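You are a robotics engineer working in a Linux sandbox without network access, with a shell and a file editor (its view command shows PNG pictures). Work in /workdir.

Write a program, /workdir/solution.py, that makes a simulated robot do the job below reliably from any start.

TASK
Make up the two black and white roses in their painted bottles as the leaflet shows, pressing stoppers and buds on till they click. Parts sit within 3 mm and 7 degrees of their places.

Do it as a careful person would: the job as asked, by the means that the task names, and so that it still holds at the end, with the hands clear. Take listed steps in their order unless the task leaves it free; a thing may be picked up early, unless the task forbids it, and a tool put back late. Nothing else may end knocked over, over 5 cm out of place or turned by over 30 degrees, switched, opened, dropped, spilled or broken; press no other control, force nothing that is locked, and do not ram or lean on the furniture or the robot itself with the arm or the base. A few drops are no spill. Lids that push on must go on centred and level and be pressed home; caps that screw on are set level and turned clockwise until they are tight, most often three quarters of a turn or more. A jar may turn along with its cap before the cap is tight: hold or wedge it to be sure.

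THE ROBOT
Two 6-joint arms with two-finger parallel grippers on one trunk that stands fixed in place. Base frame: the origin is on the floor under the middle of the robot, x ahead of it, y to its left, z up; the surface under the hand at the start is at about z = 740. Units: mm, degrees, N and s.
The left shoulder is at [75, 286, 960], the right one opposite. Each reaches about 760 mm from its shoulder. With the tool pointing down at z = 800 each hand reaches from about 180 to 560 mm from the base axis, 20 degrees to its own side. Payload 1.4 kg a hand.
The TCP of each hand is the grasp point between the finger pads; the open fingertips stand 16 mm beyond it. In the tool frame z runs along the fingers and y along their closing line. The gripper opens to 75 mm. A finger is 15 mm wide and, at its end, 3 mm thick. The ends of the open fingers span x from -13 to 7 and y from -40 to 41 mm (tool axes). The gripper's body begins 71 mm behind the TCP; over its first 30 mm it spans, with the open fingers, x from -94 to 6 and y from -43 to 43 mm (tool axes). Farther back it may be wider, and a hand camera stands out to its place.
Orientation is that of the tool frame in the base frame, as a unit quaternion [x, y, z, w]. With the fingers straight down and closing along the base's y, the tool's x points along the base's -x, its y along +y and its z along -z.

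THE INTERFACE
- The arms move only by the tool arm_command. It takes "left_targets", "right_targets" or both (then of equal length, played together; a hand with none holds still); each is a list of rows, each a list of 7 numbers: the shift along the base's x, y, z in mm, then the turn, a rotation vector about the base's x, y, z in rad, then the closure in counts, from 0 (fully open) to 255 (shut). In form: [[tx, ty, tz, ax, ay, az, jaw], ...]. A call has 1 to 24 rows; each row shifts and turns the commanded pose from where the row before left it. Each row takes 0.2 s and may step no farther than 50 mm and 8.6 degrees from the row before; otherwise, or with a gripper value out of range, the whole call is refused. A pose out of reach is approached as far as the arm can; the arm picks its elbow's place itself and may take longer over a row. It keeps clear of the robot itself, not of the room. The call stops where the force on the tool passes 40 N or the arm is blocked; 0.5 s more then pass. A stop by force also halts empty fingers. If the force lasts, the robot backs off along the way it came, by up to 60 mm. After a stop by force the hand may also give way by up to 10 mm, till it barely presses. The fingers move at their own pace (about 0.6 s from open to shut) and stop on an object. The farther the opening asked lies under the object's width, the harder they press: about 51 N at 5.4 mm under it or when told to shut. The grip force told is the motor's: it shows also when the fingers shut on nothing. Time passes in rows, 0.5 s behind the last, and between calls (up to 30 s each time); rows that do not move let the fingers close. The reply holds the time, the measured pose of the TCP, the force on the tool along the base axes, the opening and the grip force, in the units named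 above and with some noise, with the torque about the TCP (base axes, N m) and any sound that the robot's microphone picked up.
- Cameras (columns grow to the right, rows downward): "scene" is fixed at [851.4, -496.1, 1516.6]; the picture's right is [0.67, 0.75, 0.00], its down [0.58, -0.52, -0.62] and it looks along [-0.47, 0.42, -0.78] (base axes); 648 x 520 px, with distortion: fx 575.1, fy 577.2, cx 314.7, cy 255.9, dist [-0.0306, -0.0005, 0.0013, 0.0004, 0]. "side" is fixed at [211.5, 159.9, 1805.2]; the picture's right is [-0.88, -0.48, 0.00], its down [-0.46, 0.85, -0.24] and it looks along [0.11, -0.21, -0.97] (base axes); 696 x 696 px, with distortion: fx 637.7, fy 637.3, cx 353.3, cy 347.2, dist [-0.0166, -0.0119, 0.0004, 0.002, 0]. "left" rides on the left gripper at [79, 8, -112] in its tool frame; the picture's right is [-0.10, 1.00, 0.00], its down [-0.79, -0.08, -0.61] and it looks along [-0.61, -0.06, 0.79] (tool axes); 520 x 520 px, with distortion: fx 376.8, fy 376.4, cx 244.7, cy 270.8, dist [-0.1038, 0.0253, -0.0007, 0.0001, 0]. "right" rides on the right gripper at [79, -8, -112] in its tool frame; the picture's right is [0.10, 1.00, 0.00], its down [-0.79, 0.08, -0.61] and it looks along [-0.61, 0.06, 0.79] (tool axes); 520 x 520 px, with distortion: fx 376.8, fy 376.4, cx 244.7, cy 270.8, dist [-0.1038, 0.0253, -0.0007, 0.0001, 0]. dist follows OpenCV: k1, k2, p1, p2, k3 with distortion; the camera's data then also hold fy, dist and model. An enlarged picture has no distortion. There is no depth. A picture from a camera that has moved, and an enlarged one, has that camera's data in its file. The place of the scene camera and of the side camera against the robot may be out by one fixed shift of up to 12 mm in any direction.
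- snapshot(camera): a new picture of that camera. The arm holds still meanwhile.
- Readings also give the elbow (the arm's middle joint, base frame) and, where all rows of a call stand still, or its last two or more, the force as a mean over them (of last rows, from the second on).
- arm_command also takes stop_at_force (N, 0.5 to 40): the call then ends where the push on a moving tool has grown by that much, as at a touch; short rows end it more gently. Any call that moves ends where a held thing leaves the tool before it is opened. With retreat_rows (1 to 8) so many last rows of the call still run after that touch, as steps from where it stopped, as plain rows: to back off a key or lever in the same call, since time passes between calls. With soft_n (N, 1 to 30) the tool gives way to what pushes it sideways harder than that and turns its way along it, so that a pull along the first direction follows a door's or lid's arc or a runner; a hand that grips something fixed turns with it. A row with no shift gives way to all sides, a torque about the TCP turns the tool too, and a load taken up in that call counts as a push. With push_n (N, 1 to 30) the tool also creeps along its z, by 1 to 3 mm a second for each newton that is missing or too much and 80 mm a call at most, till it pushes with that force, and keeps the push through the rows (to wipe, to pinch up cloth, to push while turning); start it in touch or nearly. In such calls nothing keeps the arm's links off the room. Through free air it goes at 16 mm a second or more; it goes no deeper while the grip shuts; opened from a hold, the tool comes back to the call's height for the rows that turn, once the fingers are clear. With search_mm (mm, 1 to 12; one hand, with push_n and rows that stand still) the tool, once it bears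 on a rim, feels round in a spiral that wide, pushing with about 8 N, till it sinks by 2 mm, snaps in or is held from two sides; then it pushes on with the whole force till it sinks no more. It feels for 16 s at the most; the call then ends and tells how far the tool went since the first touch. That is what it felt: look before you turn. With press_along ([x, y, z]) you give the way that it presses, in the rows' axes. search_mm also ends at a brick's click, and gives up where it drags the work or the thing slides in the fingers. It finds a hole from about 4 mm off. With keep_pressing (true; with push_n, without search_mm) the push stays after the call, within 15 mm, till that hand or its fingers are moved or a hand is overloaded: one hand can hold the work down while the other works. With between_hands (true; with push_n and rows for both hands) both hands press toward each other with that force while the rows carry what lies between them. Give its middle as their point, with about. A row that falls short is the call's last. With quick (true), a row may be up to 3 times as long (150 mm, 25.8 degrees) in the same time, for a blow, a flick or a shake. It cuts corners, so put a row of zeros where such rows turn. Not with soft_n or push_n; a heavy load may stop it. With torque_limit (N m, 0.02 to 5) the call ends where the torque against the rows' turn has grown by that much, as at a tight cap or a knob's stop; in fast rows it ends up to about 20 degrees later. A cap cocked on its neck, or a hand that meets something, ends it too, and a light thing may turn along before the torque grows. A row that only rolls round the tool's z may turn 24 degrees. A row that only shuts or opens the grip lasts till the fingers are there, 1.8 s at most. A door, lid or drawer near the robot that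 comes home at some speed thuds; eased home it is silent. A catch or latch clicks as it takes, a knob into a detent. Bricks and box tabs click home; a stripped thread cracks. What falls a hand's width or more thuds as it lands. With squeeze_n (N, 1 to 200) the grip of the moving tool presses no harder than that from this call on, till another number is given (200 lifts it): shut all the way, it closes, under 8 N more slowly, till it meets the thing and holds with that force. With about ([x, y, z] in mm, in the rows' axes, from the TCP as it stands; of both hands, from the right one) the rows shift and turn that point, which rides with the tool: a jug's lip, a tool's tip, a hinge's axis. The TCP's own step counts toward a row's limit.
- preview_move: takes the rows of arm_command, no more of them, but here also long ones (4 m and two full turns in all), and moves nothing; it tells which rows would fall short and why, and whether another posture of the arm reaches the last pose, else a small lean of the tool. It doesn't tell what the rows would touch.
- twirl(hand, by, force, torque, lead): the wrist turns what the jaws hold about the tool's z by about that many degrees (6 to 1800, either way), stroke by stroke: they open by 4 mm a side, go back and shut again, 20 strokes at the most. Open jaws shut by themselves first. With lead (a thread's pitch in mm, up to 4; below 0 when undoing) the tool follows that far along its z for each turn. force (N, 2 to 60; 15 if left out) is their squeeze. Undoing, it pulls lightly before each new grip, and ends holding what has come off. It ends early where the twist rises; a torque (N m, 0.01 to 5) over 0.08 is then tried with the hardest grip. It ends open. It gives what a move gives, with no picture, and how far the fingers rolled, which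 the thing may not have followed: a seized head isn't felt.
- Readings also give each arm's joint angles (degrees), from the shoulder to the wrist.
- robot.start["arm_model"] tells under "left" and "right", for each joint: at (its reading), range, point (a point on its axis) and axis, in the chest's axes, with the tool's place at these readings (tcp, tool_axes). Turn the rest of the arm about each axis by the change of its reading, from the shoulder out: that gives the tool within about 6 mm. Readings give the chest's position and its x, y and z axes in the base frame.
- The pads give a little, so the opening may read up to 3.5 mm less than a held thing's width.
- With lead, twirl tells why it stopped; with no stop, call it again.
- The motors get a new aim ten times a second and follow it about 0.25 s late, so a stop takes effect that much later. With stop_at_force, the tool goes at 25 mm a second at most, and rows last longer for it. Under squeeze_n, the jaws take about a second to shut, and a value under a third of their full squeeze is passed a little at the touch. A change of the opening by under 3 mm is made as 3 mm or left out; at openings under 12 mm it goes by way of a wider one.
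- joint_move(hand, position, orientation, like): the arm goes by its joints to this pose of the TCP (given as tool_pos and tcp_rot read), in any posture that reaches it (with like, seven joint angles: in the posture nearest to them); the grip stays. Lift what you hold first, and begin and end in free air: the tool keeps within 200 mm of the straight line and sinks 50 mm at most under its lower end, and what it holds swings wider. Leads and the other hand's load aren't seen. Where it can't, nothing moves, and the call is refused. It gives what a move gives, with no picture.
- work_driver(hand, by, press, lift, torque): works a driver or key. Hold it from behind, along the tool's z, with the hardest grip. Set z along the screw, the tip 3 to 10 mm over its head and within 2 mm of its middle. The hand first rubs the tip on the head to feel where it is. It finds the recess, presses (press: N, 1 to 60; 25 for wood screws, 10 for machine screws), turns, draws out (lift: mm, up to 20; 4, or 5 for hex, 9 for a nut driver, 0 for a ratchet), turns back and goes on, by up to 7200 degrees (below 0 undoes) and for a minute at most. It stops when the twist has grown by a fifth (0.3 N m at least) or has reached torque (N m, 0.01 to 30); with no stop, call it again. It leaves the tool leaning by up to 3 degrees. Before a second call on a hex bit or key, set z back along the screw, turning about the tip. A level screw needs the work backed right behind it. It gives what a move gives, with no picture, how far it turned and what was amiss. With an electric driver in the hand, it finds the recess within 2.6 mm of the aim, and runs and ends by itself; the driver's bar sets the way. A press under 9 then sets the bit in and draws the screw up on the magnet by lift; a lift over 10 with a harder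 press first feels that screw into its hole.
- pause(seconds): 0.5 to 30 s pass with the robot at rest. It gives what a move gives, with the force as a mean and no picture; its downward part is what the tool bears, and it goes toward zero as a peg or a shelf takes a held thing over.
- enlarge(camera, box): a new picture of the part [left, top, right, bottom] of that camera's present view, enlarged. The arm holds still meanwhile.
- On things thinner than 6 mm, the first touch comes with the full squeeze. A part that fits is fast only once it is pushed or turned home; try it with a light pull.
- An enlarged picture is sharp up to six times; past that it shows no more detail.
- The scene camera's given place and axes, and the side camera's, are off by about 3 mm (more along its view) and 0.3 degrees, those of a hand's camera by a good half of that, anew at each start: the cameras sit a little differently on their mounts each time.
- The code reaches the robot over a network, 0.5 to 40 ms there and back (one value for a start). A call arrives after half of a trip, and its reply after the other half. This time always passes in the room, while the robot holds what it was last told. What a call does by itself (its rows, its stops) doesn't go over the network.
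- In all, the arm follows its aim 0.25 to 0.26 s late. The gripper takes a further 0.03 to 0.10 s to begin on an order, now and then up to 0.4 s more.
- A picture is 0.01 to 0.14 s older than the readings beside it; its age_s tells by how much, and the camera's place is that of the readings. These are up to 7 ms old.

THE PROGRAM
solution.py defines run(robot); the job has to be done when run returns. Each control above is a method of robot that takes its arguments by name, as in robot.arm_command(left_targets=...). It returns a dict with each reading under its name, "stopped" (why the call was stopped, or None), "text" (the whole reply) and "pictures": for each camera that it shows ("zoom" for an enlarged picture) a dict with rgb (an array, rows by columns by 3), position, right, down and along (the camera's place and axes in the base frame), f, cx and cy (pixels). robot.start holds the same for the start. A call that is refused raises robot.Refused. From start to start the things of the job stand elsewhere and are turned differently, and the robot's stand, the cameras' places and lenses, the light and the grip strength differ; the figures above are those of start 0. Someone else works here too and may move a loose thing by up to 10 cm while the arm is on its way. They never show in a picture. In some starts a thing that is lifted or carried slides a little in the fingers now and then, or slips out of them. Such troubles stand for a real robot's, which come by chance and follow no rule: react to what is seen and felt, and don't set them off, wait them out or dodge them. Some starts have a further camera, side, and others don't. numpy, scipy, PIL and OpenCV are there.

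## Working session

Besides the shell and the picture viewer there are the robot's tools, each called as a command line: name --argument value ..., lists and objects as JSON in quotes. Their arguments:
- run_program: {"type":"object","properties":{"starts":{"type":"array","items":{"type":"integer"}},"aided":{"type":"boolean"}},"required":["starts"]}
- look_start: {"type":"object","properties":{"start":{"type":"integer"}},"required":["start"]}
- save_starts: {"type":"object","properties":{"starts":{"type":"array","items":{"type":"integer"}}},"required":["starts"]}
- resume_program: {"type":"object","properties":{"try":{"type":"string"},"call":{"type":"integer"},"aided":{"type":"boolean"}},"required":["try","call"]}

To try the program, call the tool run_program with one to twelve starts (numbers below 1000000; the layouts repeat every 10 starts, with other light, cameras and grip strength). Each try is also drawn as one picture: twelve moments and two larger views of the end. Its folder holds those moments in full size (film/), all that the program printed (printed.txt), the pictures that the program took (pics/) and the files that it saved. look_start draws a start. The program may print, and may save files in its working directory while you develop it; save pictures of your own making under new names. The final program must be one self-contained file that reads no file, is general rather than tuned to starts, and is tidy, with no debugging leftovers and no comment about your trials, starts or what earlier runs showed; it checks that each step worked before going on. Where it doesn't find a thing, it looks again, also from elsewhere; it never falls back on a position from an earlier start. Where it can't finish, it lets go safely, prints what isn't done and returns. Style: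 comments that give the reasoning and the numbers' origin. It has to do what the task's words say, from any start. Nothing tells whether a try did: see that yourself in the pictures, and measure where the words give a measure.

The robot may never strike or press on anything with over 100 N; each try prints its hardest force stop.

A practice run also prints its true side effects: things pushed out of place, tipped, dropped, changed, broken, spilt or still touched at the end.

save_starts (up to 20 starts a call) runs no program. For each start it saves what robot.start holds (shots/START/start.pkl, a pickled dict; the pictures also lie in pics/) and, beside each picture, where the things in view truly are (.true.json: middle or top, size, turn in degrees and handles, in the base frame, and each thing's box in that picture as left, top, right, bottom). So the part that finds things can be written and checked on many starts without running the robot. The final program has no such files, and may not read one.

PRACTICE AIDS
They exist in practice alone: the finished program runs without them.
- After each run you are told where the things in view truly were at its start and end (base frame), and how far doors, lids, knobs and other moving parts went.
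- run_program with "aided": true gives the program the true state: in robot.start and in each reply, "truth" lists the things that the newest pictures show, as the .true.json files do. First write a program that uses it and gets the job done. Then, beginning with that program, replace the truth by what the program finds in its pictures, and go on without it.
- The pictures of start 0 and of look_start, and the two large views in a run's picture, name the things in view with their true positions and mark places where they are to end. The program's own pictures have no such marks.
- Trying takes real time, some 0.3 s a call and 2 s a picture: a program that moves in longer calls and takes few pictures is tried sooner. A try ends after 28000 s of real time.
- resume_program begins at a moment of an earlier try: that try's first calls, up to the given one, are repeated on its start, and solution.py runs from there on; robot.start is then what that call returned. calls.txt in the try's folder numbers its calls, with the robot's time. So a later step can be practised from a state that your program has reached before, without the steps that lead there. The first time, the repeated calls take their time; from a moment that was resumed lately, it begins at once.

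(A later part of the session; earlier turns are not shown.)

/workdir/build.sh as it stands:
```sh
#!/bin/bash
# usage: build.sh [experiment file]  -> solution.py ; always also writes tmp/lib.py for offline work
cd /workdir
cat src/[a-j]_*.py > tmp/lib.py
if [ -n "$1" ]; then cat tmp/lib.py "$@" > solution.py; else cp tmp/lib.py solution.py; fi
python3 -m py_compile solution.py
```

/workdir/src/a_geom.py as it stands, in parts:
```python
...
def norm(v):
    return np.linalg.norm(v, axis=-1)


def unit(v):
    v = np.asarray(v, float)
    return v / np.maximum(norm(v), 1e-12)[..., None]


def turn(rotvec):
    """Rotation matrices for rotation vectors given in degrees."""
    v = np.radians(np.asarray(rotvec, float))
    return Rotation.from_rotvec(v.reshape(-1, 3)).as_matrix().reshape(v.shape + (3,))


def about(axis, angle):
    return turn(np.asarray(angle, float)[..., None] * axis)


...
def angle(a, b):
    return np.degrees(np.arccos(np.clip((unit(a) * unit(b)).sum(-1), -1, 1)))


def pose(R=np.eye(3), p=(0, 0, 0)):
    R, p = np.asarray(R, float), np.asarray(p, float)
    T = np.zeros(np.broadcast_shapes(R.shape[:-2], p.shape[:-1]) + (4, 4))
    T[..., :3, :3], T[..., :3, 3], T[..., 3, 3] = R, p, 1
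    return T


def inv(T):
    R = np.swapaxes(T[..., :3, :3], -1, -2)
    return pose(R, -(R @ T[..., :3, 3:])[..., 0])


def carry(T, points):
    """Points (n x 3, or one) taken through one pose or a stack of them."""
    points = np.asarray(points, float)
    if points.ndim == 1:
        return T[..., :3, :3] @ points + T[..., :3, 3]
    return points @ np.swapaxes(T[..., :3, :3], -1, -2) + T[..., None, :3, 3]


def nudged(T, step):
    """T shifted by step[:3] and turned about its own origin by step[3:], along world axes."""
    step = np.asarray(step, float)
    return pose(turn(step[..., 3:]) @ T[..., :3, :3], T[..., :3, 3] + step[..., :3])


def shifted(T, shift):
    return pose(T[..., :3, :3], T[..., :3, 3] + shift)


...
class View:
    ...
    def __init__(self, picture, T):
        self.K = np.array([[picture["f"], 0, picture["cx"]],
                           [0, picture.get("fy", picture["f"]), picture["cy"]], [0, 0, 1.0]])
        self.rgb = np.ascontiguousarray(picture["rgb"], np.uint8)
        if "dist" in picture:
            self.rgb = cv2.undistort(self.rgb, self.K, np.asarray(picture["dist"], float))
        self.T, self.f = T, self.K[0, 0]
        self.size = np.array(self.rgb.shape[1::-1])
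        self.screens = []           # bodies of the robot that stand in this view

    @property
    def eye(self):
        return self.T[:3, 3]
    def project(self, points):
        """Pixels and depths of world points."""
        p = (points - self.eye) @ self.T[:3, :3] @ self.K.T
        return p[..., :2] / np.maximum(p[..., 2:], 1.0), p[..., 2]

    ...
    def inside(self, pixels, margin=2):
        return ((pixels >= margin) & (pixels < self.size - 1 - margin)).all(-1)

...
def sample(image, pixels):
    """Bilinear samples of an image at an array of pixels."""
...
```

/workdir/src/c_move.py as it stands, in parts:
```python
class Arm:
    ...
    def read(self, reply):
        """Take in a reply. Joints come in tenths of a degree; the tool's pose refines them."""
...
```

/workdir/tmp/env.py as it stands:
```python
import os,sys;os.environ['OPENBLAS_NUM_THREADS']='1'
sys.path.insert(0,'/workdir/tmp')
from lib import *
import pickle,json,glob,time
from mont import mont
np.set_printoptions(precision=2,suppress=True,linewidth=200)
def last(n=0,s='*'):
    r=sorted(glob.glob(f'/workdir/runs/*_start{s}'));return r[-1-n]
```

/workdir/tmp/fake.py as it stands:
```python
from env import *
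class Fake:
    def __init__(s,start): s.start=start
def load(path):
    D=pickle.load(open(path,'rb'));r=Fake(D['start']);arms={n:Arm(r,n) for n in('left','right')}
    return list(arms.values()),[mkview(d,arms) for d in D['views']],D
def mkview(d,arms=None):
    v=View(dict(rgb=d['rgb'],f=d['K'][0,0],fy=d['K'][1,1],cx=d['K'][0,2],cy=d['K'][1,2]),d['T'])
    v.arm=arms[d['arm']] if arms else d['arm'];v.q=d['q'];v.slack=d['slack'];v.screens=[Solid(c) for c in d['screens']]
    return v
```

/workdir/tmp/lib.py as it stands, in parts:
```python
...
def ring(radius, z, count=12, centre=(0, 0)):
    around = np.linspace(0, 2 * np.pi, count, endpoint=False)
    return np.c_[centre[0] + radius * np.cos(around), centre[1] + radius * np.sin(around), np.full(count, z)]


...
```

View /workdir/tmp/b.png

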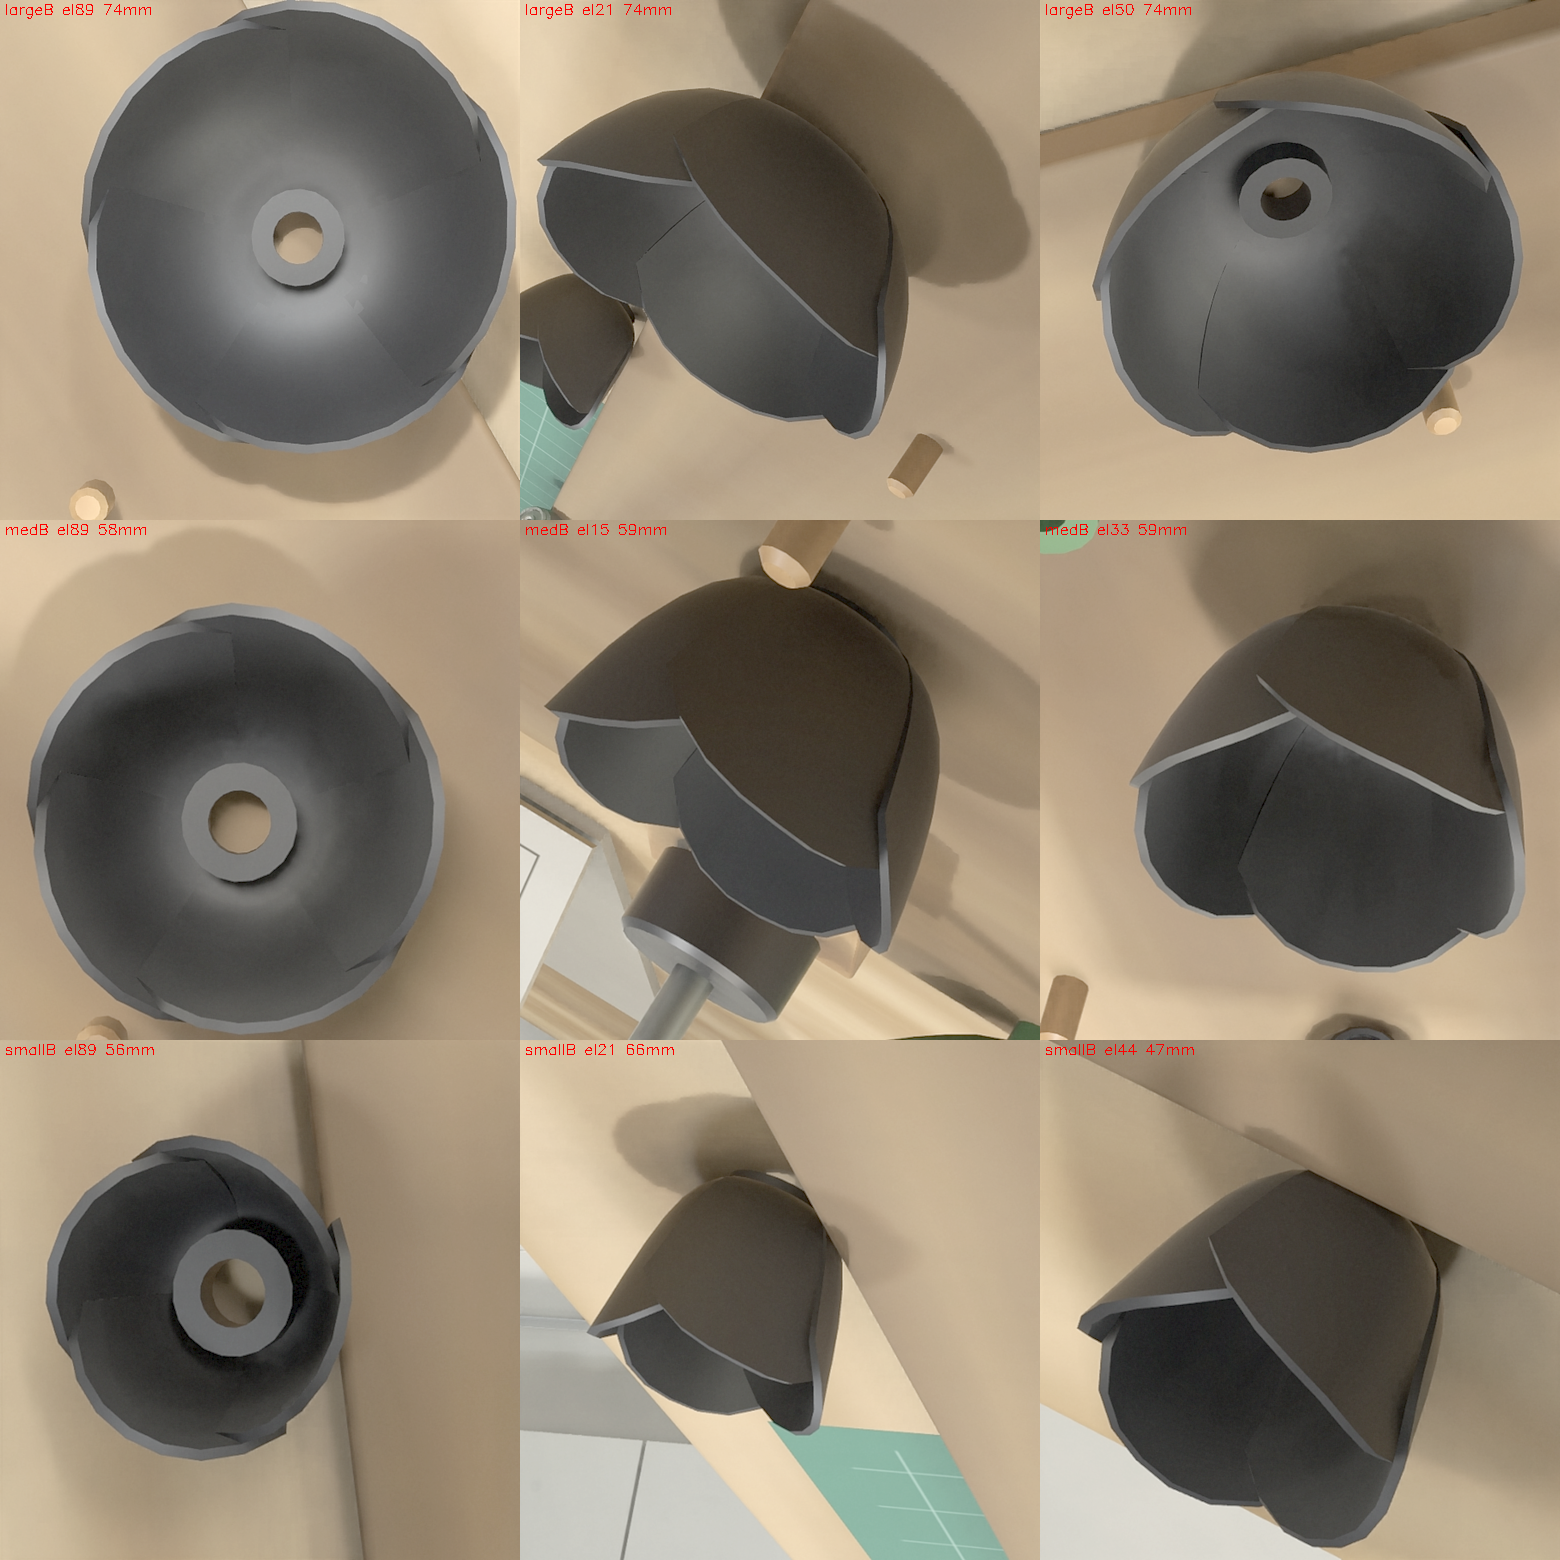

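View /workdir/tmp/c.png

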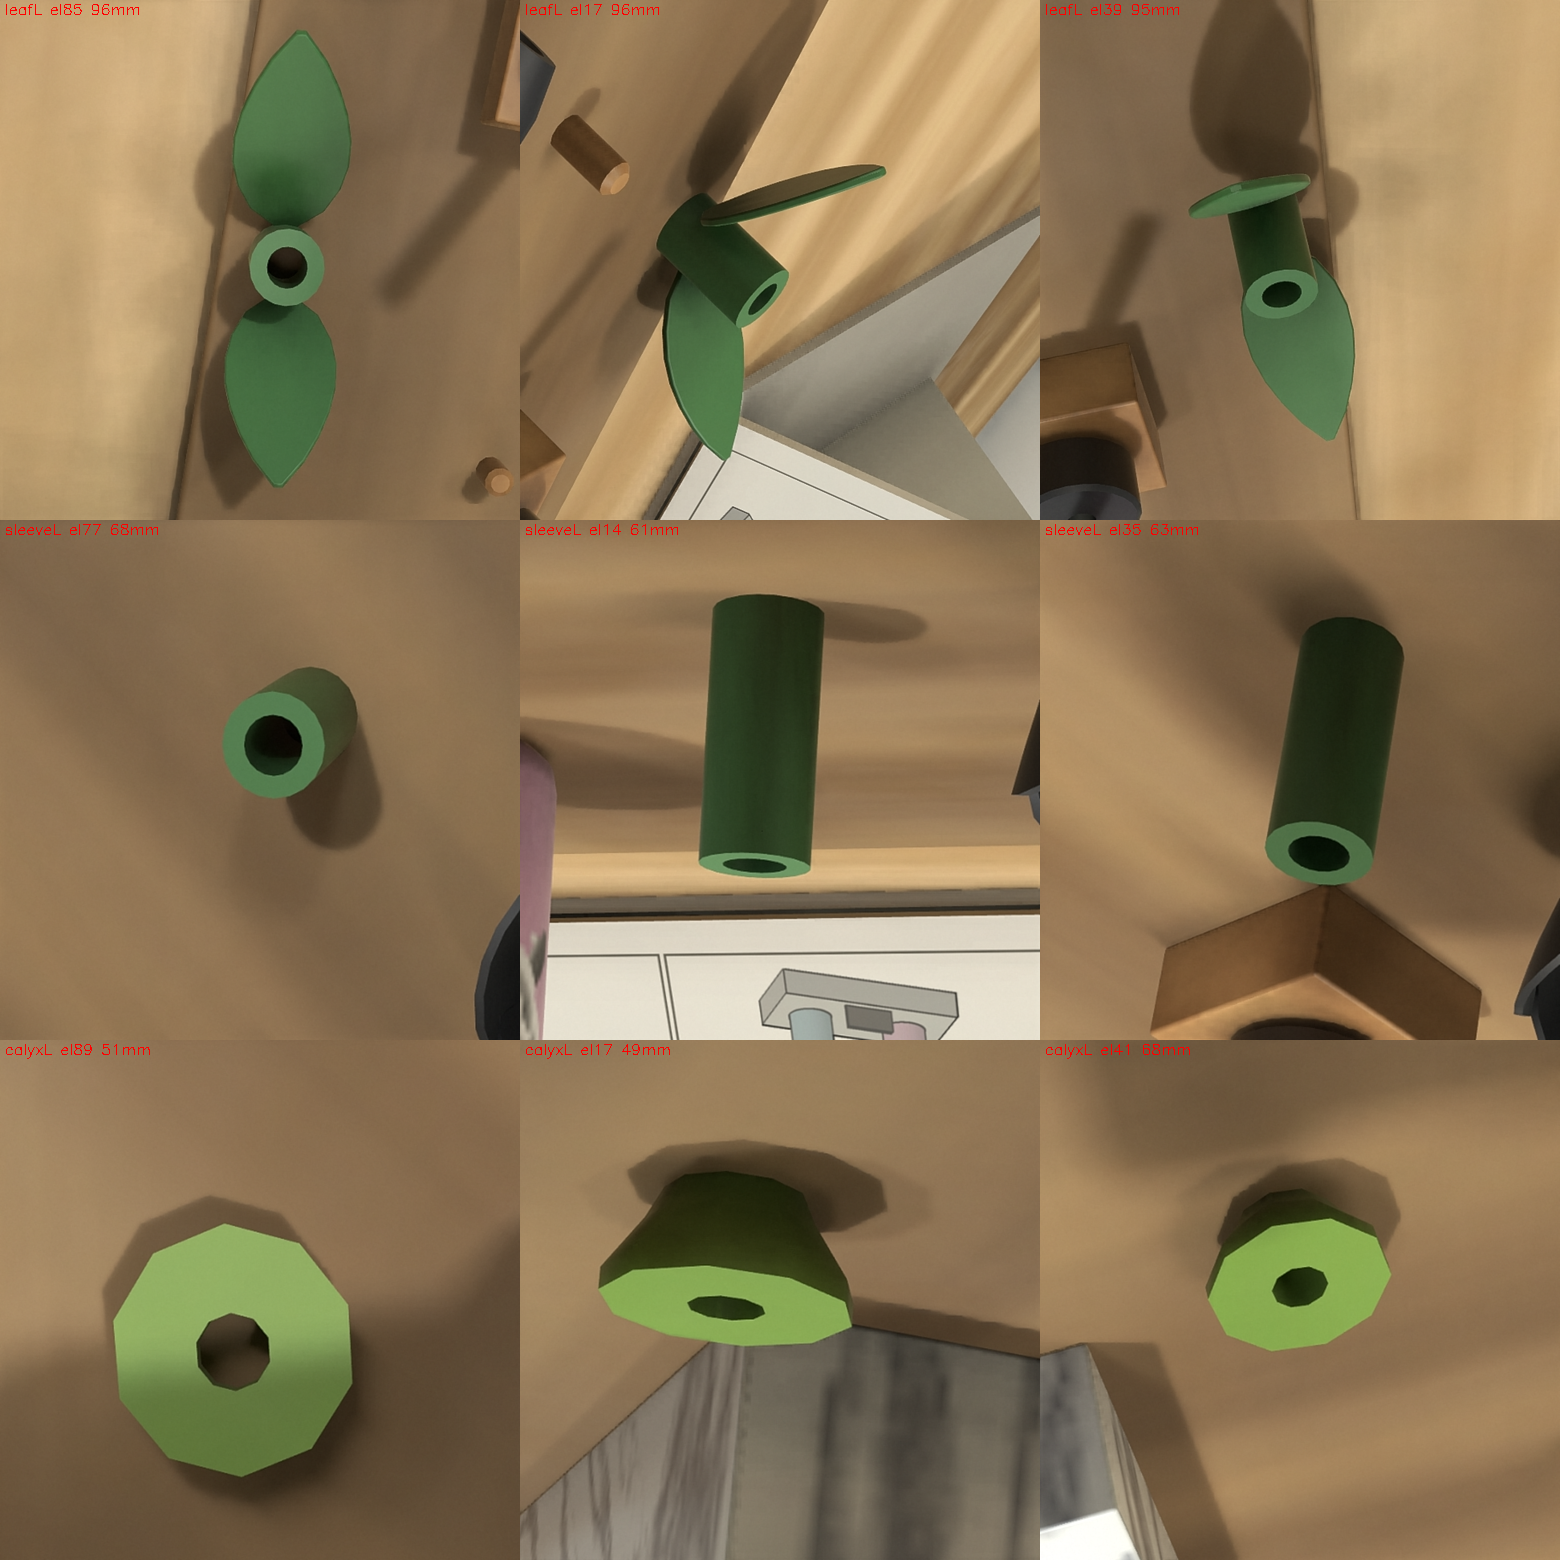

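View /workdir/tmp/d.png

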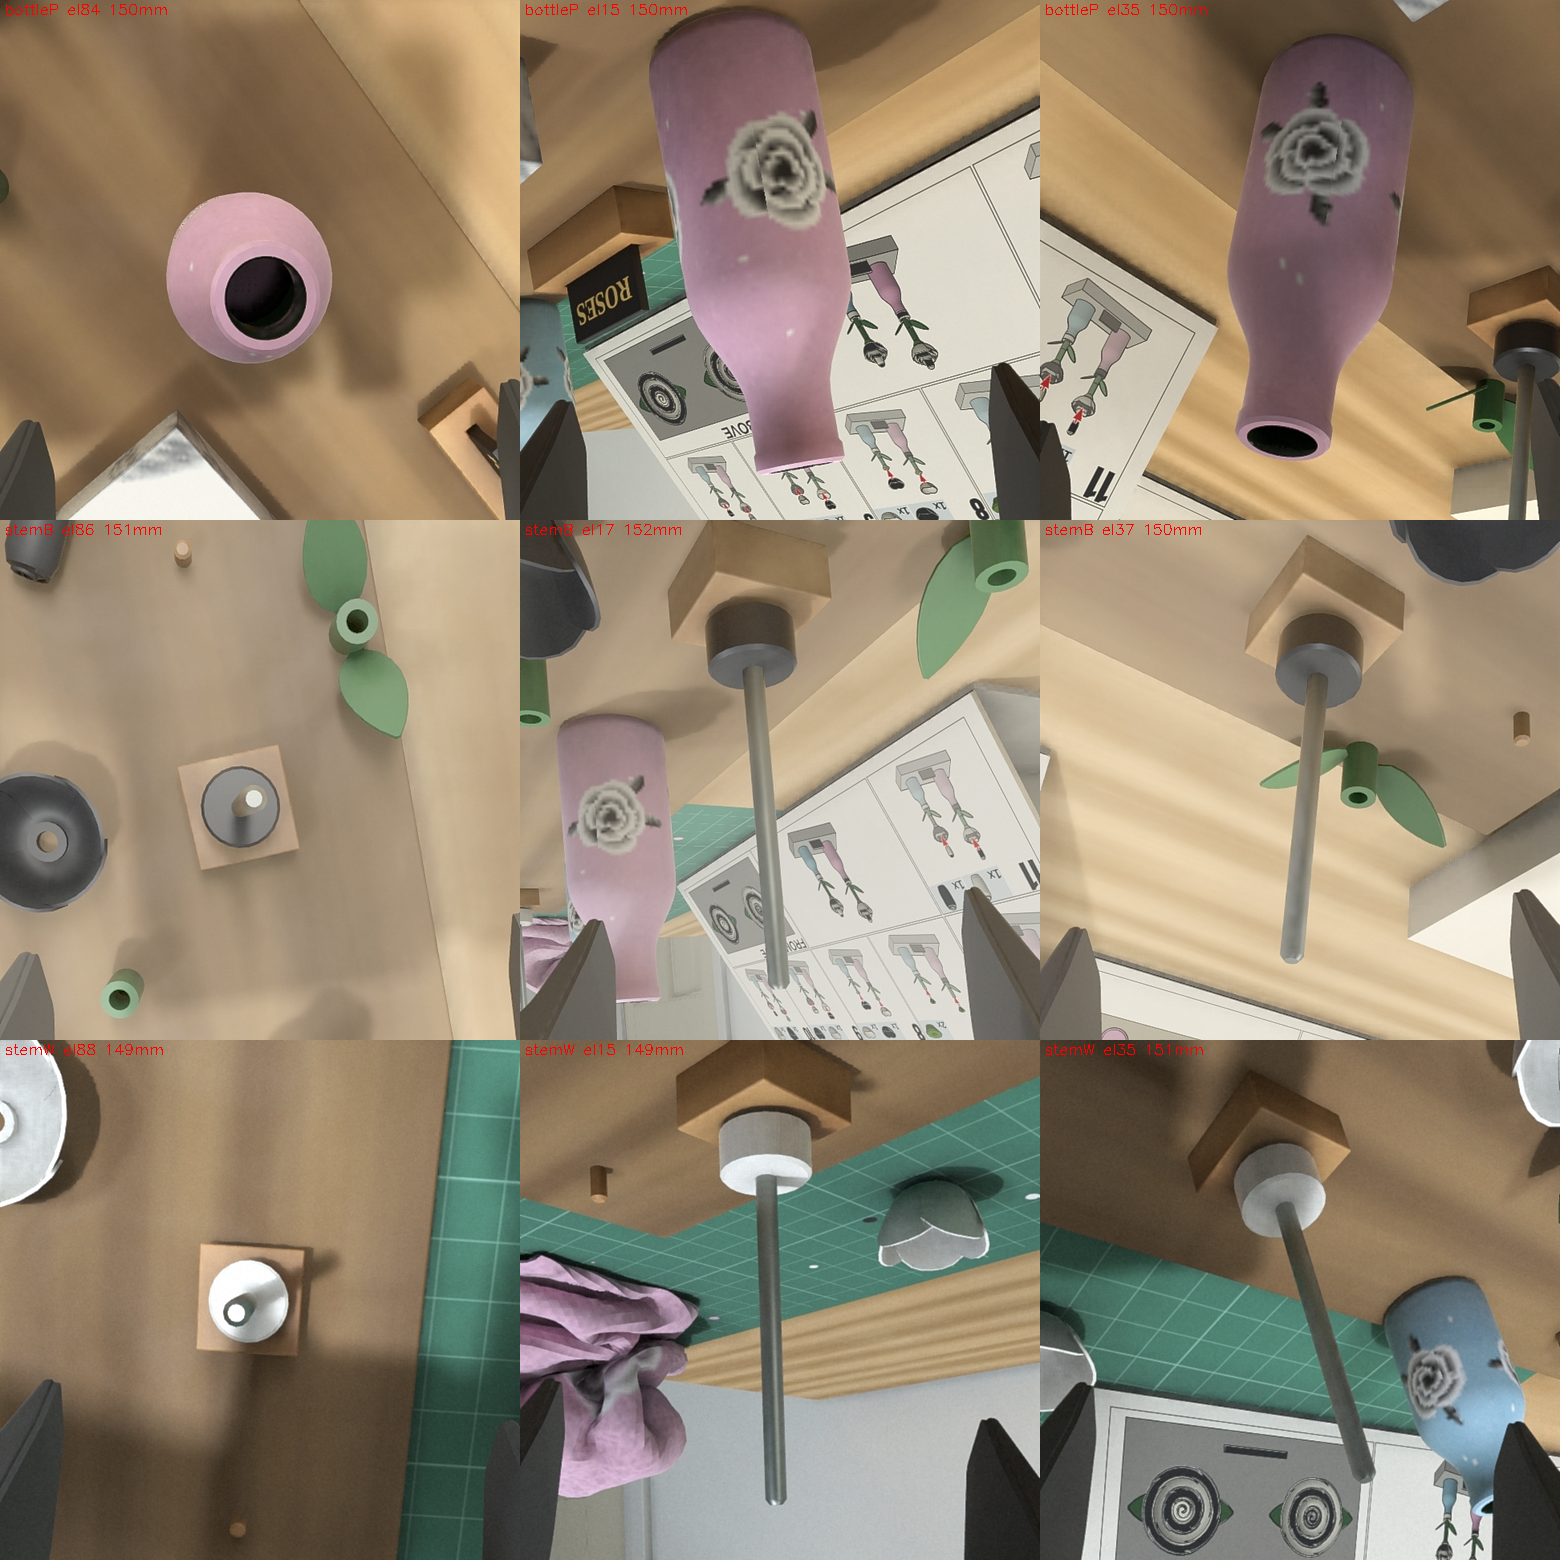

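View /workdir/tmp/e.png

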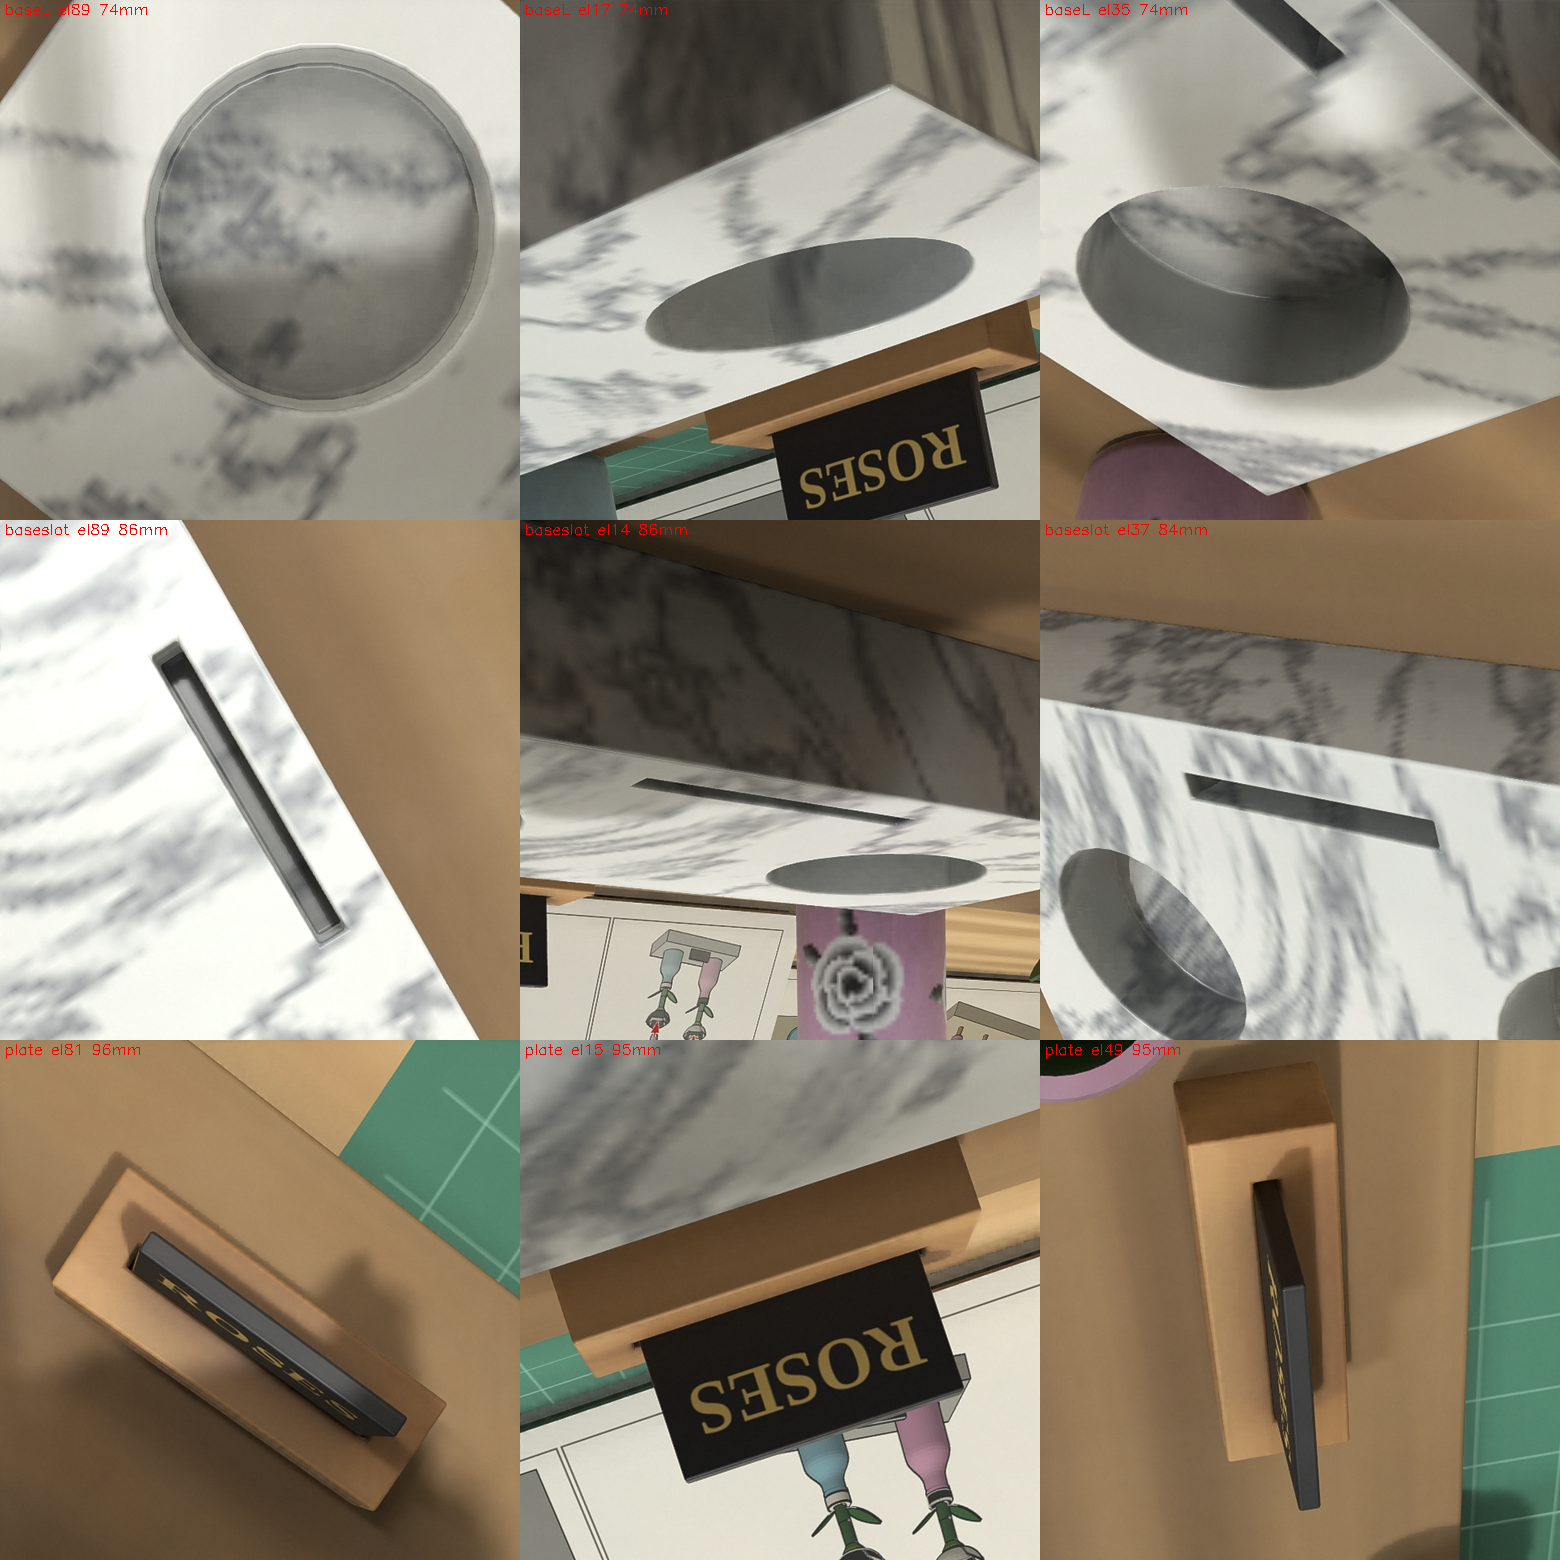

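```bash
cd /workdir && cat > src/g_fit.py <<'E'


# --------------------------------------------------------------------------------------
# Fitting a known shape to the edges in calibrated pictures.
# --------------------------------------------------------------------------------------

class Shape:
    """A triangle mesh. Each loft is an array (rings, points, 3) that closes on itself both ways."""

    def __init__(self, *lofts):
        self.vertices = np.vstack([loft.reshape(-1, 3) for loft in lofts])
        faces, first = [], 0
        for loft in lofts:
            a = first + np.arange(loft[..., 0].size).reshape(loft.shape[:2])
            b, d = np.roll(a, -1, 1), np.roll(a, -1, 0)
            c = np.roll(b, -1, 0)
            faces += [np.stack(corners, -1).reshape(-1, 3) for corners in ((a, b, c), (a, c, d))]
            first += a.size
        self.faces = np.vstack(faces)
        self.triangles = self.vertices[self.faces]
        a, b, c = self.triangles.transpose(1, 0, 2)
        normals = np.cross(b - a, c - a)
        self.areas, self.normals = norm(normals) / 2, unit(normals)
        self.offsets = (self.normals * a).sum(1)
        pairs = np.sort(self.faces[:, [0, 1, 1, 2, 2, 0]].reshape(-1, 2), 1)
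        order = np.lexsort(pairs.T)
        ends, sides = pairs[order][::2], (order // 3).reshape(-1, 2)
        real = (self.areas[sides] > 0.02).any(1) & (norm(self.vertices[ends[:, 0]] - self.vertices[ends[:, 1]]) > 0.1)
        self.ends, self.sides = ends[real], sides[real]
        self.sharp = angle(*self.normals[self.sides.T]) > 50
        self.middle = (self.vertices.min(0) + self.vertices.max(0)) / 2
        self.radius = norm(self.vertices - self.middle).max()

    def hides(self, eye, points):
        """Which points lie behind a face, by more than the model's own roughness."""
        a, b, c = (self.triangles[(self.normals @ eye > self.offsets + 0.5) & (self.areas > 0.02)] - eye).transpose(1, 0, 2)
        duals = np.array([np.cross(b, c), np.cross(c, a), np.cross(a, b)]) / (a * np.cross(b, c)).sum(1)[:, None]
        rays = points - eye
        shares = (rays - 0.8 * unit(rays)).astype(np.float32) @ duals.transpose(0, 2, 1).astype(np.float32)
        return ((shares.min(0) > 0) & (shares.sum(0) > 1)).any(1)


class Body:
    """A shape at a pose."""

    def __init__(self, shape, T):
        self.shape, self.T = shape, T

    @property
    def middle(self):
        return carry(self.T, self.shape.middle)

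    def hides(self, eye, points):
        hidden = np.zeros(len(points), bool)
        rays = unit(points - eye)
        near = norm(np.cross(rays, self.middle - eye)) < self.shape.radius
        if near.any():
            hidden[near] = self.shape.hides(carry(inv(self.T), eye), carry(inv(self.T), points[near]))
        return hidden

    def outline(self, view, others=(), count=300):
        """Points spread over the edges that the view shows of it, and the edges' directions there."""
        shape = self.shape
        eye = carry(inv(self.T), view.eye)
        one, two = (shape.normals @ eye > shape.offsets)[shape.sides.T]
        start, end = shape.vertices[shape.ends[(one != two) | (one & shape.sharp)].T]
        lengths = norm(np.cross(end - start, unit(start - eye)))
        marks = (np.arange(count) + 0.5) / count * lengths.sum()
        edge = np.searchsorted(np.cumsum(lengths), marks)
        left = (np.cumsum(lengths)[edge] - marks) / lengths[edge]
        points = carry(self.T, end[edge] - left[:, None] * (end - start)[edge])
        ways = unit(end - start)[edge] @ self.T[:3, :3].T
        pixels, depth = view.project(points)
        keep = np.flatnonzero(view.inside(pixels, 4) & (depth > 20))
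        for thing in (self, *others):
            keep = keep[~thing.hides(view.eye, points[keep])]
        for solid in view.screens:
            keep = keep[~solid.hides(view.eye, points[keep], 0.7)]
        return points[keep], ways[keep]


def edge_tensor(view):
    """Squared slopes of the log colours (xx, xy, yy), so that edges on black count like others."""
    if view.tensor is None:
        level = cv2.GaussianBlur(np.log(view.rgb.astype(np.float32) + 18), (0, 0), 0.9)
        dy, dx = np.gradient(level, axis=(0, 1))
        tensor = np.dstack([(dx * dx).sum(2), (dx * dy).sum(2), (dy * dy).sum(2)])
        grain = np.sqrt(np.median(tensor[..., 0] + tensor[..., 2]))
        view.tensor = tensor / max(0.025, 3 * grain) ** 2
    return view.tensor


def nearby_edges(view, points, ways, reach):
    """For each point: the way across its edge as the view sees it, the distances (mm) that way
    to the few best edges in the picture, their strengths (0 to 1), and the size of a pixel."""
    pixels, depth = view.project(points)
    across = unit(np.cross(ways, points - view.eye))
    normals = view.project(points + 0.1 * across)[0] - pixels
    tangents = unit(view.project(points + 0.1 * ways)[0] - pixels)
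    normals -= (normals * tangents).sum(1)[:, None] * tangents
    pixel, normals = 0.1 / norm(normals), unit(normals)
    span = int(np.clip(reach / np.median(pixel), 5, 90))
    spots = pixels[:, None] + np.arange(-span, span + 1)[:, None] * normals[:, None]
    xx, xy, yy = np.moveaxis(sample(edge_tensor(view), spots), -1, 0) * view.inside(spots)
    nx, ny = normals.T[..., None].astype(np.float32)
    power = np.maximum(nx * nx * xx + 2 * nx * ny * xy + ny * ny * yy, 0)
    before, here, after = (np.sqrt(power[:, cut]) for cut in (slice(-2), slice(1, -1), slice(2, None)))
    peak = (here > before) & (here >= after) & (here > 0.6) & (power > 0.8 * (xx + yy))[:, 1:-1]
    where = np.arange(1 - span, span) + (after - before) / np.maximum(4 * here - 2 * before - 2 * after, 1e-6)
    strength = np.where(peak, here ** 2 / (1 + here ** 2), 0)
    best = np.argsort(-strength * (1 - 0.3 * np.abs(np.linspace(-1, 1, 2 * span - 1))), 1)[:, :5]
    return (across, np.take_along_axis(where, best, 1).clip(-span, span) * pixel[:, None],
            np.take_along_axis(strength, best, 1), pixel)


def fit(bodies, views, spreads, others=(), reach=4.0, starts=20, rounds=3):
    """Move the bodies till their edges lie on those in the views.

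    spreads: for each body, how far off it may be (6 x 6 covariance of a nudge about its middle).
    Each view may also be off sideways by its own view.doubt; the bodies share that, so they are
    found more exactly against each other than against the room. Leaves on each body: support (the
    share of its outline that met an edge, less the share that would by chance), seen (how much of
    the outline was in view) and spread.
    """
    rng = np.random.default_rng(0)
    size = 6 * len(bodies)
    spread = block_diag(*spreads, *[view.doubt ** 2 * np.eye(2) for view in views])
    firm, moved = np.linalg.inv(spread), np.zeros(len(spread))
    for body in bodies:
        body.support, body.seen = 0.0, 0.0
    for count in range(rounds):
        rows = []
        for (b, body), (v, view) in itertools.product(enumerate(bodies), enumerate(views)):
            points, ways = body.outline(view, [*others, *(other for other in bodies if other is not body)])
            if len(points) >= 8:
                slip = view.T[:3, :2] @ moved[size + 2 * v:][:2]
                across, where, strength, pixel = nearby_edges(view, points + slip, ways, reach)
                A = np.zeros((len(points), len(spread)))
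                A[:, 6 * b:6 * b + 6] = np.c_[across, np.radians(np.cross(points - body.middle, across))]
                A[:, size + 2 * v:size + 2 * v + 2] = across @ view.T[:3, :2]
                fine = np.hypot(0.55 * pixel, 0.1 + 0.002 * body.shape.radius)
                rows.append((A, where, strength, fine, np.full(len(A), b), np.maximum(reach, 5 * pixel)))
        if not rows:
            return
        A, where, strength, fine, owner, span = map(np.concatenate, zip(*rows))
        squares = (A[:, :, None] * A[:, None]).reshape(len(A), -1)
        # Several starts, scattered as far as the search reaches, each narrowing from its own width.
        x = rng.multivariate_normal(0 * moved, spread, starts if count == 0 else 4)
        x *= np.minimum(1, 0.5 * reach / np.maximum((x @ A.T).std(1), 1e-6))[:, None]
        x[:2] = 0
        wide = np.r_[0.05, 0.5, rng.uniform(0.1, 0.4, len(x) - 2)][:, None] * reach
        for step in range(14):
            width = np.maximum(fine, wide * 0.75 ** step * (step < 12))
            off = where - (x @ A.T)[..., None]
            like = strength * np.exp(-0.5 * (off / width[..., None]) ** 2)
            total = like.sum(2)
            # Neighbouring points err alike, so some eight of them count as one measurement.
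            weight = 1 / (0.15 + total) / width ** 2 / 8
            H = ((weight * total) @ squares).reshape(len(x), len(moved), -1) + firm
            pull = (weight * (like * off).sum(2)) @ A - (x + moved) @ firm
            x += np.linalg.solve(H, pull[..., None])[..., 0]
        best = np.argmax(np.log1p(total / 0.3).sum(1) / 8 - 0.5 * (((x + moved) @ firm) * (x + moved)).sum(1))
        moved += x[best]
        met = (strength * (np.abs(off[best]) < 2 * fine[:, None])).max(1)
        chance = np.minimum(strength.sum(1) * 2 * fine / span, 1)
        for b, body in enumerate(bodies):
            step = x[best, 6 * b:6 * b + 6]
            body.T = nudged(body.T, np.r_[step[:3] + (np.eye(3) - turn(step[3:])) @ (body.middle - body.T[:3, 3]), step[3:]])
            body.spread = np.linalg.inv(H[best])[6 * b:6 * b + 6, 6 * b:6 * b + 6]
            body.seen = (owner == b).sum() / 300
            body.support = (met - 0.5 * chance)[owner == b].sum() / max((owner == b).sum(), 40)
        reach = max(0.6 * reach, 2.0)


def loose(shift, tilt, spin=None, T=np.eye(4)):
    """A covariance of so many mm (one number, or one for each axis of T) and degrees."""
    sizes = np.r_[np.ones(3) * shift, np.ones(2) * tilt, tilt if spin is None else spin]
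    axes = block_diag(T[:3, :3], T[:3, :3])
    return axes @ np.diag(sizes ** 2.0) @ axes.T
E
python3 - <<'E'
s=open('/workdir/src/a_geom.py').read()
s=s.replace("""        self.screens = []           # bodies of the robot that stand in this view
""","""        self.screens = []           # bodies of the robot that stand in this view
        self.doubt = 0.35           # mm that it may be off sideways, as calibration leaves it
        self.tensor = None
""")
open('/workdir/src/a_geom.py','w').write(s)
E
cat > tmp/shapes_dev.py <<'E'
from fake import *
def lathe(profile,count=20):
    return np.array([ring(max(r,.01),z,count) for r,z in profile])
def slab(outline,low,high):
    o=np.array(outline,float);m=o.mean(0)
    return np.array([np.c_[m+(o-m)*s,np.full(len(o),z)] for s,z in((1e-3,low),(1,low),(1,high),(1e-3,high))])
def rect(a,b,c=(0,0)): return np.array([(a,b),(-a,b),(-a,-b),(a,-b)])/2+c
def tube(ro,ri,lo,hi,n=20): return lathe([(ri,lo),(ro,lo),(ro,hi),(ri,hi)],n)
def cup(n,p):
    # p: radii at t, heights..., dip, spiral, overlap, thick, hub r, hub h, bore
    R,H,r0,z0,e1,e2,dip,spi,ov,th,hr,hh,br=p
    u=np.linspace(-1,1,9);out=[tube(hr,br,0,hh)]
    t=np.array([0,.2,.4,.6,.8,1.])[:,None]*(1-dip*u**2)
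    r=r0+(R-r0)*(t+e1*t*(1-t)+e2*t*(1-t)*(1-2*t))+spi*u*t
    z=z0+(H-z0)*t**1.5
    for k in range(n):
        a=(2*k+u*ov)*np.pi/n
        o=np.stack([r*np.cos(a),r*np.sin(a),z],-1);i=np.stack([(r-th)*np.cos(a),(r-th)*np.sin(a),z+th*(1-t)],-1)
        L=np.concatenate([o,i[:,::-1]],1)
        m=(L+L[:,::-1])/2
        out.append(np.concatenate([(m+(L-m)*.01)[:1],L,(m+(L-m)*.01)[-1:],(m+(L-m)*.01)[-2:0:-1]]))
    return out
def draw(view,bodies,others=(),size=520,gam=.7,slip=None):
    im=(255*(view.rgb/255.)**gam).astype(np.uint8);k=size/520
    im=cv2.resize(im,(size,size),interpolation=cv2.INTER_AREA)
    for b in bodies:
        P,_=b.outline(view,[*others,*[o for o in bodies if o is not b]],500)
        for x,y in (view.project(P)[0]+.5)*k-.5: cv2.circle(im,(int(x*16),int(y*16)),8,(255,0,0),-1,16,4)
    return im
def sheet(ims,fn,cols=3):
    ims=list(ims)
    while len(ims)%cols: ims.append(ims[0]*0)
    cv2.imwrite('/workdir/tmp/'+fn,np.vstack([np.hstack(ims[i:i+cols]) for i in range(0,len(ims),cols)])[...,::-1])
def tune(make,p,sd,groups,iters=14,reach=2.5):
    """groups: list of [T,views]; joint fit of shape parameters, poses and view shifts"""
    p=np.array(p,float);p0=p.copy();sd=np.array(sd,float);n=len(p)
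    nv=sum(len(g[1]) for g in groups);N=n+6*len(groups)+2*nv;tot=np.zeros(2*nv)
    for it in range(iters):
        S=Shape(*make(p));dV=[]
        for k in range(n):
            q=p.copy();q[k]+=1e-3;dV.append((np.vstack([l.reshape(-1,3) for l in make(q)])-S.vertices)/1e-3)
        dV=np.array(dV);rows=[];vi=0
        from scipy.spatial import cKDTree
        tree=cKDTree(S.vertices)
        for gi,g in enumerate(groups):
            b=Body(S,g[0])
            for v in g[1]:
                P,W=b.outline(v,g[2] if len(g)>2 else (),600)
                if len(P)<8: vi+=1;continue
                ac,wh,st,px=nearby_edges(v,P,W,reach)
                L=carry(inv(g[0]),P);a,c=S.vertices[S.ends.T];d=c-a
                t=np.clip(((L[:,None]-a)*d).sum(2)/(d*d).sum(1),0,1);e=norm(a+t[...,None]*d-L[:,None]).argmin(1);t=t[np.arange(len(L)),e][:,None]
                D=dV[:,S.ends[e,0]]*(1-t)+dV[:,S.ends[e,1]]*t
                A=np.zeros((len(P),N));A[:,:n]=((D@g[0][:3,:3].T)*ac).sum(2).T
                A[:,n+6*gi:][:,:6]=np.c_[ac,np.radians(np.cross(P-g[0][:3,3],ac))]
                A[:,n+6*len(groups)+2*vi:][:,:2]=ac@v.T[:3,:2];vi+=1
                rows.append((A,wh,st,px))
        A,wh,st,px=map(np.concatenate,zip(*rows))
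        w=np.maximum(np.hypot(.08,.5*px),reach*.4*.75**it);like=st*np.exp(-.5*(wh/w[:,None])**2);T=like.sum(1);k=1/(.15+T)/w**2/8
        pr=np.r_[1/sd**2,np.tile([1e-3,1e-3,1e-3,1e-2,1e-2,1e-3],len(groups)),np.full(2*nv,1/.3**2)]
        x=np.linalg.solve((A.T*k*T)@A+np.diag(pr),A.T@(k*(like*wh).sum(1))-pr*np.r_[p-p0,np.zeros(6*len(groups)),tot])
        p+=x[:n];vi=0;tot+=x[n+6*len(groups):]
        for gi,g in enumerate(groups):
            g[0]=nudged(g[0],x[n+6*gi:][:6])
            for v in g[1]: v.T=shifted(v.T,-v.T[:3,:2]@x[n+6*len(groups)+2*vi:][:2]);vi+=1
    print('p',p.round(2).tolist(),'met',((st*(abs(wh)<2*w[:,None])).max(1)).mean().round(2),'slips',tot.std().round(2))
    for g in groups: print('   ',g[0][:3,3],'tilt',angle(g[0][:3,2],Z).round(1),'yaw',np.degrees(np.arctan2(g[0][1,0],g[0][0,0])).round(1))
    return p,Shape(*make(p))
def close(path='/workdir/runs/012_start6/close.pkl'):
    arms,views,D=load(path);G={}
    for v,(n,p,j) in zip(views,D['names']): G.setdefault(n,[p,[]])[1].append(v)
    return G
E
./build.sh; cat > tmp/t.py <<'E'
from shapes_dev import *
G=close();ims=[]
def go(make,p,sd,names,h,yaws=(0,),show=1):
    S=Shape(*make(p));groups=[]
    for n in names:
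        best=None
        for y in yaws:
            b=Body(S,pose(about(Z,y),G[n][0]-Z*h));t=time.time()
            fit([b],G[n][1],[loose(4,3,15)],reach=6)
            if best is None or b.support>best.support: best=b
        print(n,round(best.support,2),best.seen,round(time.time()-t,2));groups.append([best.T,G[n][1]])
    p,S=tune(make,p,sd,groups)
    for g in groups[:show]: ims.extend(draw(v,[Body(S,g[0])]) for v in g[1])
go(lambda p:[tube(p[0],p[1],0,p[2])],[6,3.4,28],[1,1,1],['sleeveL','sleeveR'],14,show=0)
go(lambda p:[lathe([(p[0],0),(p[1],0),(p[2],p[3]),(p[4],p[5]),(p[6],p[7]),(p[0],p[7])],10)],[3.6,6.5,7,2.5,12,8.5,12,10],[1]*8,['calyxL','calyxR'],5,(0,12,24))
def leaf(p):
    hr,br,hh,x0,z0,a,L,th=p[:8];s=np.array([.0,.1,.25,.4,.55,.7,.85,1]);w=p[8:]
    o=np.r_[np.c_[s*L,-np.array(w)],np.c_[s*L,w][::-1]]
    l=carry(pose(about(Y,-a),[x0,0,z0]),slab(o,-th/2,th/2))
    return [tube(hr,br,0,hh),l,l*[-1,-1,1]]
go(leaf,[6.5,3.5,20,6,5,35,39,1.4,2,6,9,10,9.3,7.5,4.5,.7],[1]*5+[5]+[1]*10,['leafL'],14,(-83,))
bottle=lambda p:[lathe([(0,0),(p[0]-1.5,0),(p[0],2),(p[0],p[1]),(p[2],p[1]+8),(p[3],p[1]+16),(p[4],p[1]+24),(p[5],p[1]+32),(p[5],p[6]),(p[7],p[6]+1),(p[7],p[8]-.7),(p[7]-.6,p[8]),(p[9],p[8]),(p[9],p[8]-20),(0,p[8]-20)],24)]
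go(bottle,[22.5,66,21,17,13,12,110,12.8,115,9.5],[1,3,2,2,2,1,2,1,1,1],['bottleP'],57)
go(bottle,[22.5,46,21,17,13,12,90,12.8,95,9.5],[1,3,2,2,2,1,2,1,1,1],['bottleB'],47,show=0)
sheet(ims,'a.png')
E
cd tmp; python3 t.py
```

```text
sleeveL 0.71 2.14 0.15
sleeveR 0.64 2.2866666666666666 0.13
p [6.22, 3.53, 27.81] met 0.86 slips 0.51
    [466.14 182.12 747.92] tilt 0.3 yaw 11.7
    [ 358.9  -334.94  747.96] tilt 0.2 yaw 2.5
calyxL 0.65 2.5866666666666664 0.06
calyxR 0.62 2.5633333333333335 0.07
p [3.58, 6.57, 7.93, 2.8, 11.55, 8.02, 11.66, 10.13] met 0.92 slips 0.42
    [364.96 119.19 745.03] tilt 0.2 yaw 6.1
    [ 399.37 -281.62  745.25] tilt 0.2 yaw 11.6
leafL 0.47 2.42 0.12
p [6.59, 3.55, 20.85, 6.24, 5.11, 37.39, 39.23, 1.08, 1.56, 6.51, 9.52, 10.37, 9.81, 7.98, 5.15, 0.83] met 0.71 slips 0.43
    [568.39 280.65 745.66] tilt 0.2 yaw -82.7
bottleP 0.58 1.8533333333333333 0.12
p [22.87, 64.99, 20.83, 16.68, 12.69, 11.51, 108.75, 12.33, 114.58, 9.09] met 0.82 slips 0.43
    [513.24 113.48 746.25] tilt 0.2 yaw 12.8
bottleB 0.41 1.9166666666666667 0.11
p [22.81, 48.39, 22.56, 18.53, 13.21, 11.55, 88.83, 12.34, 94.79, 9.04] met 0.84 slips 0.28
    [ 561.92 -121.55  745.57] tilt 0.2 yaw -11.8
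```

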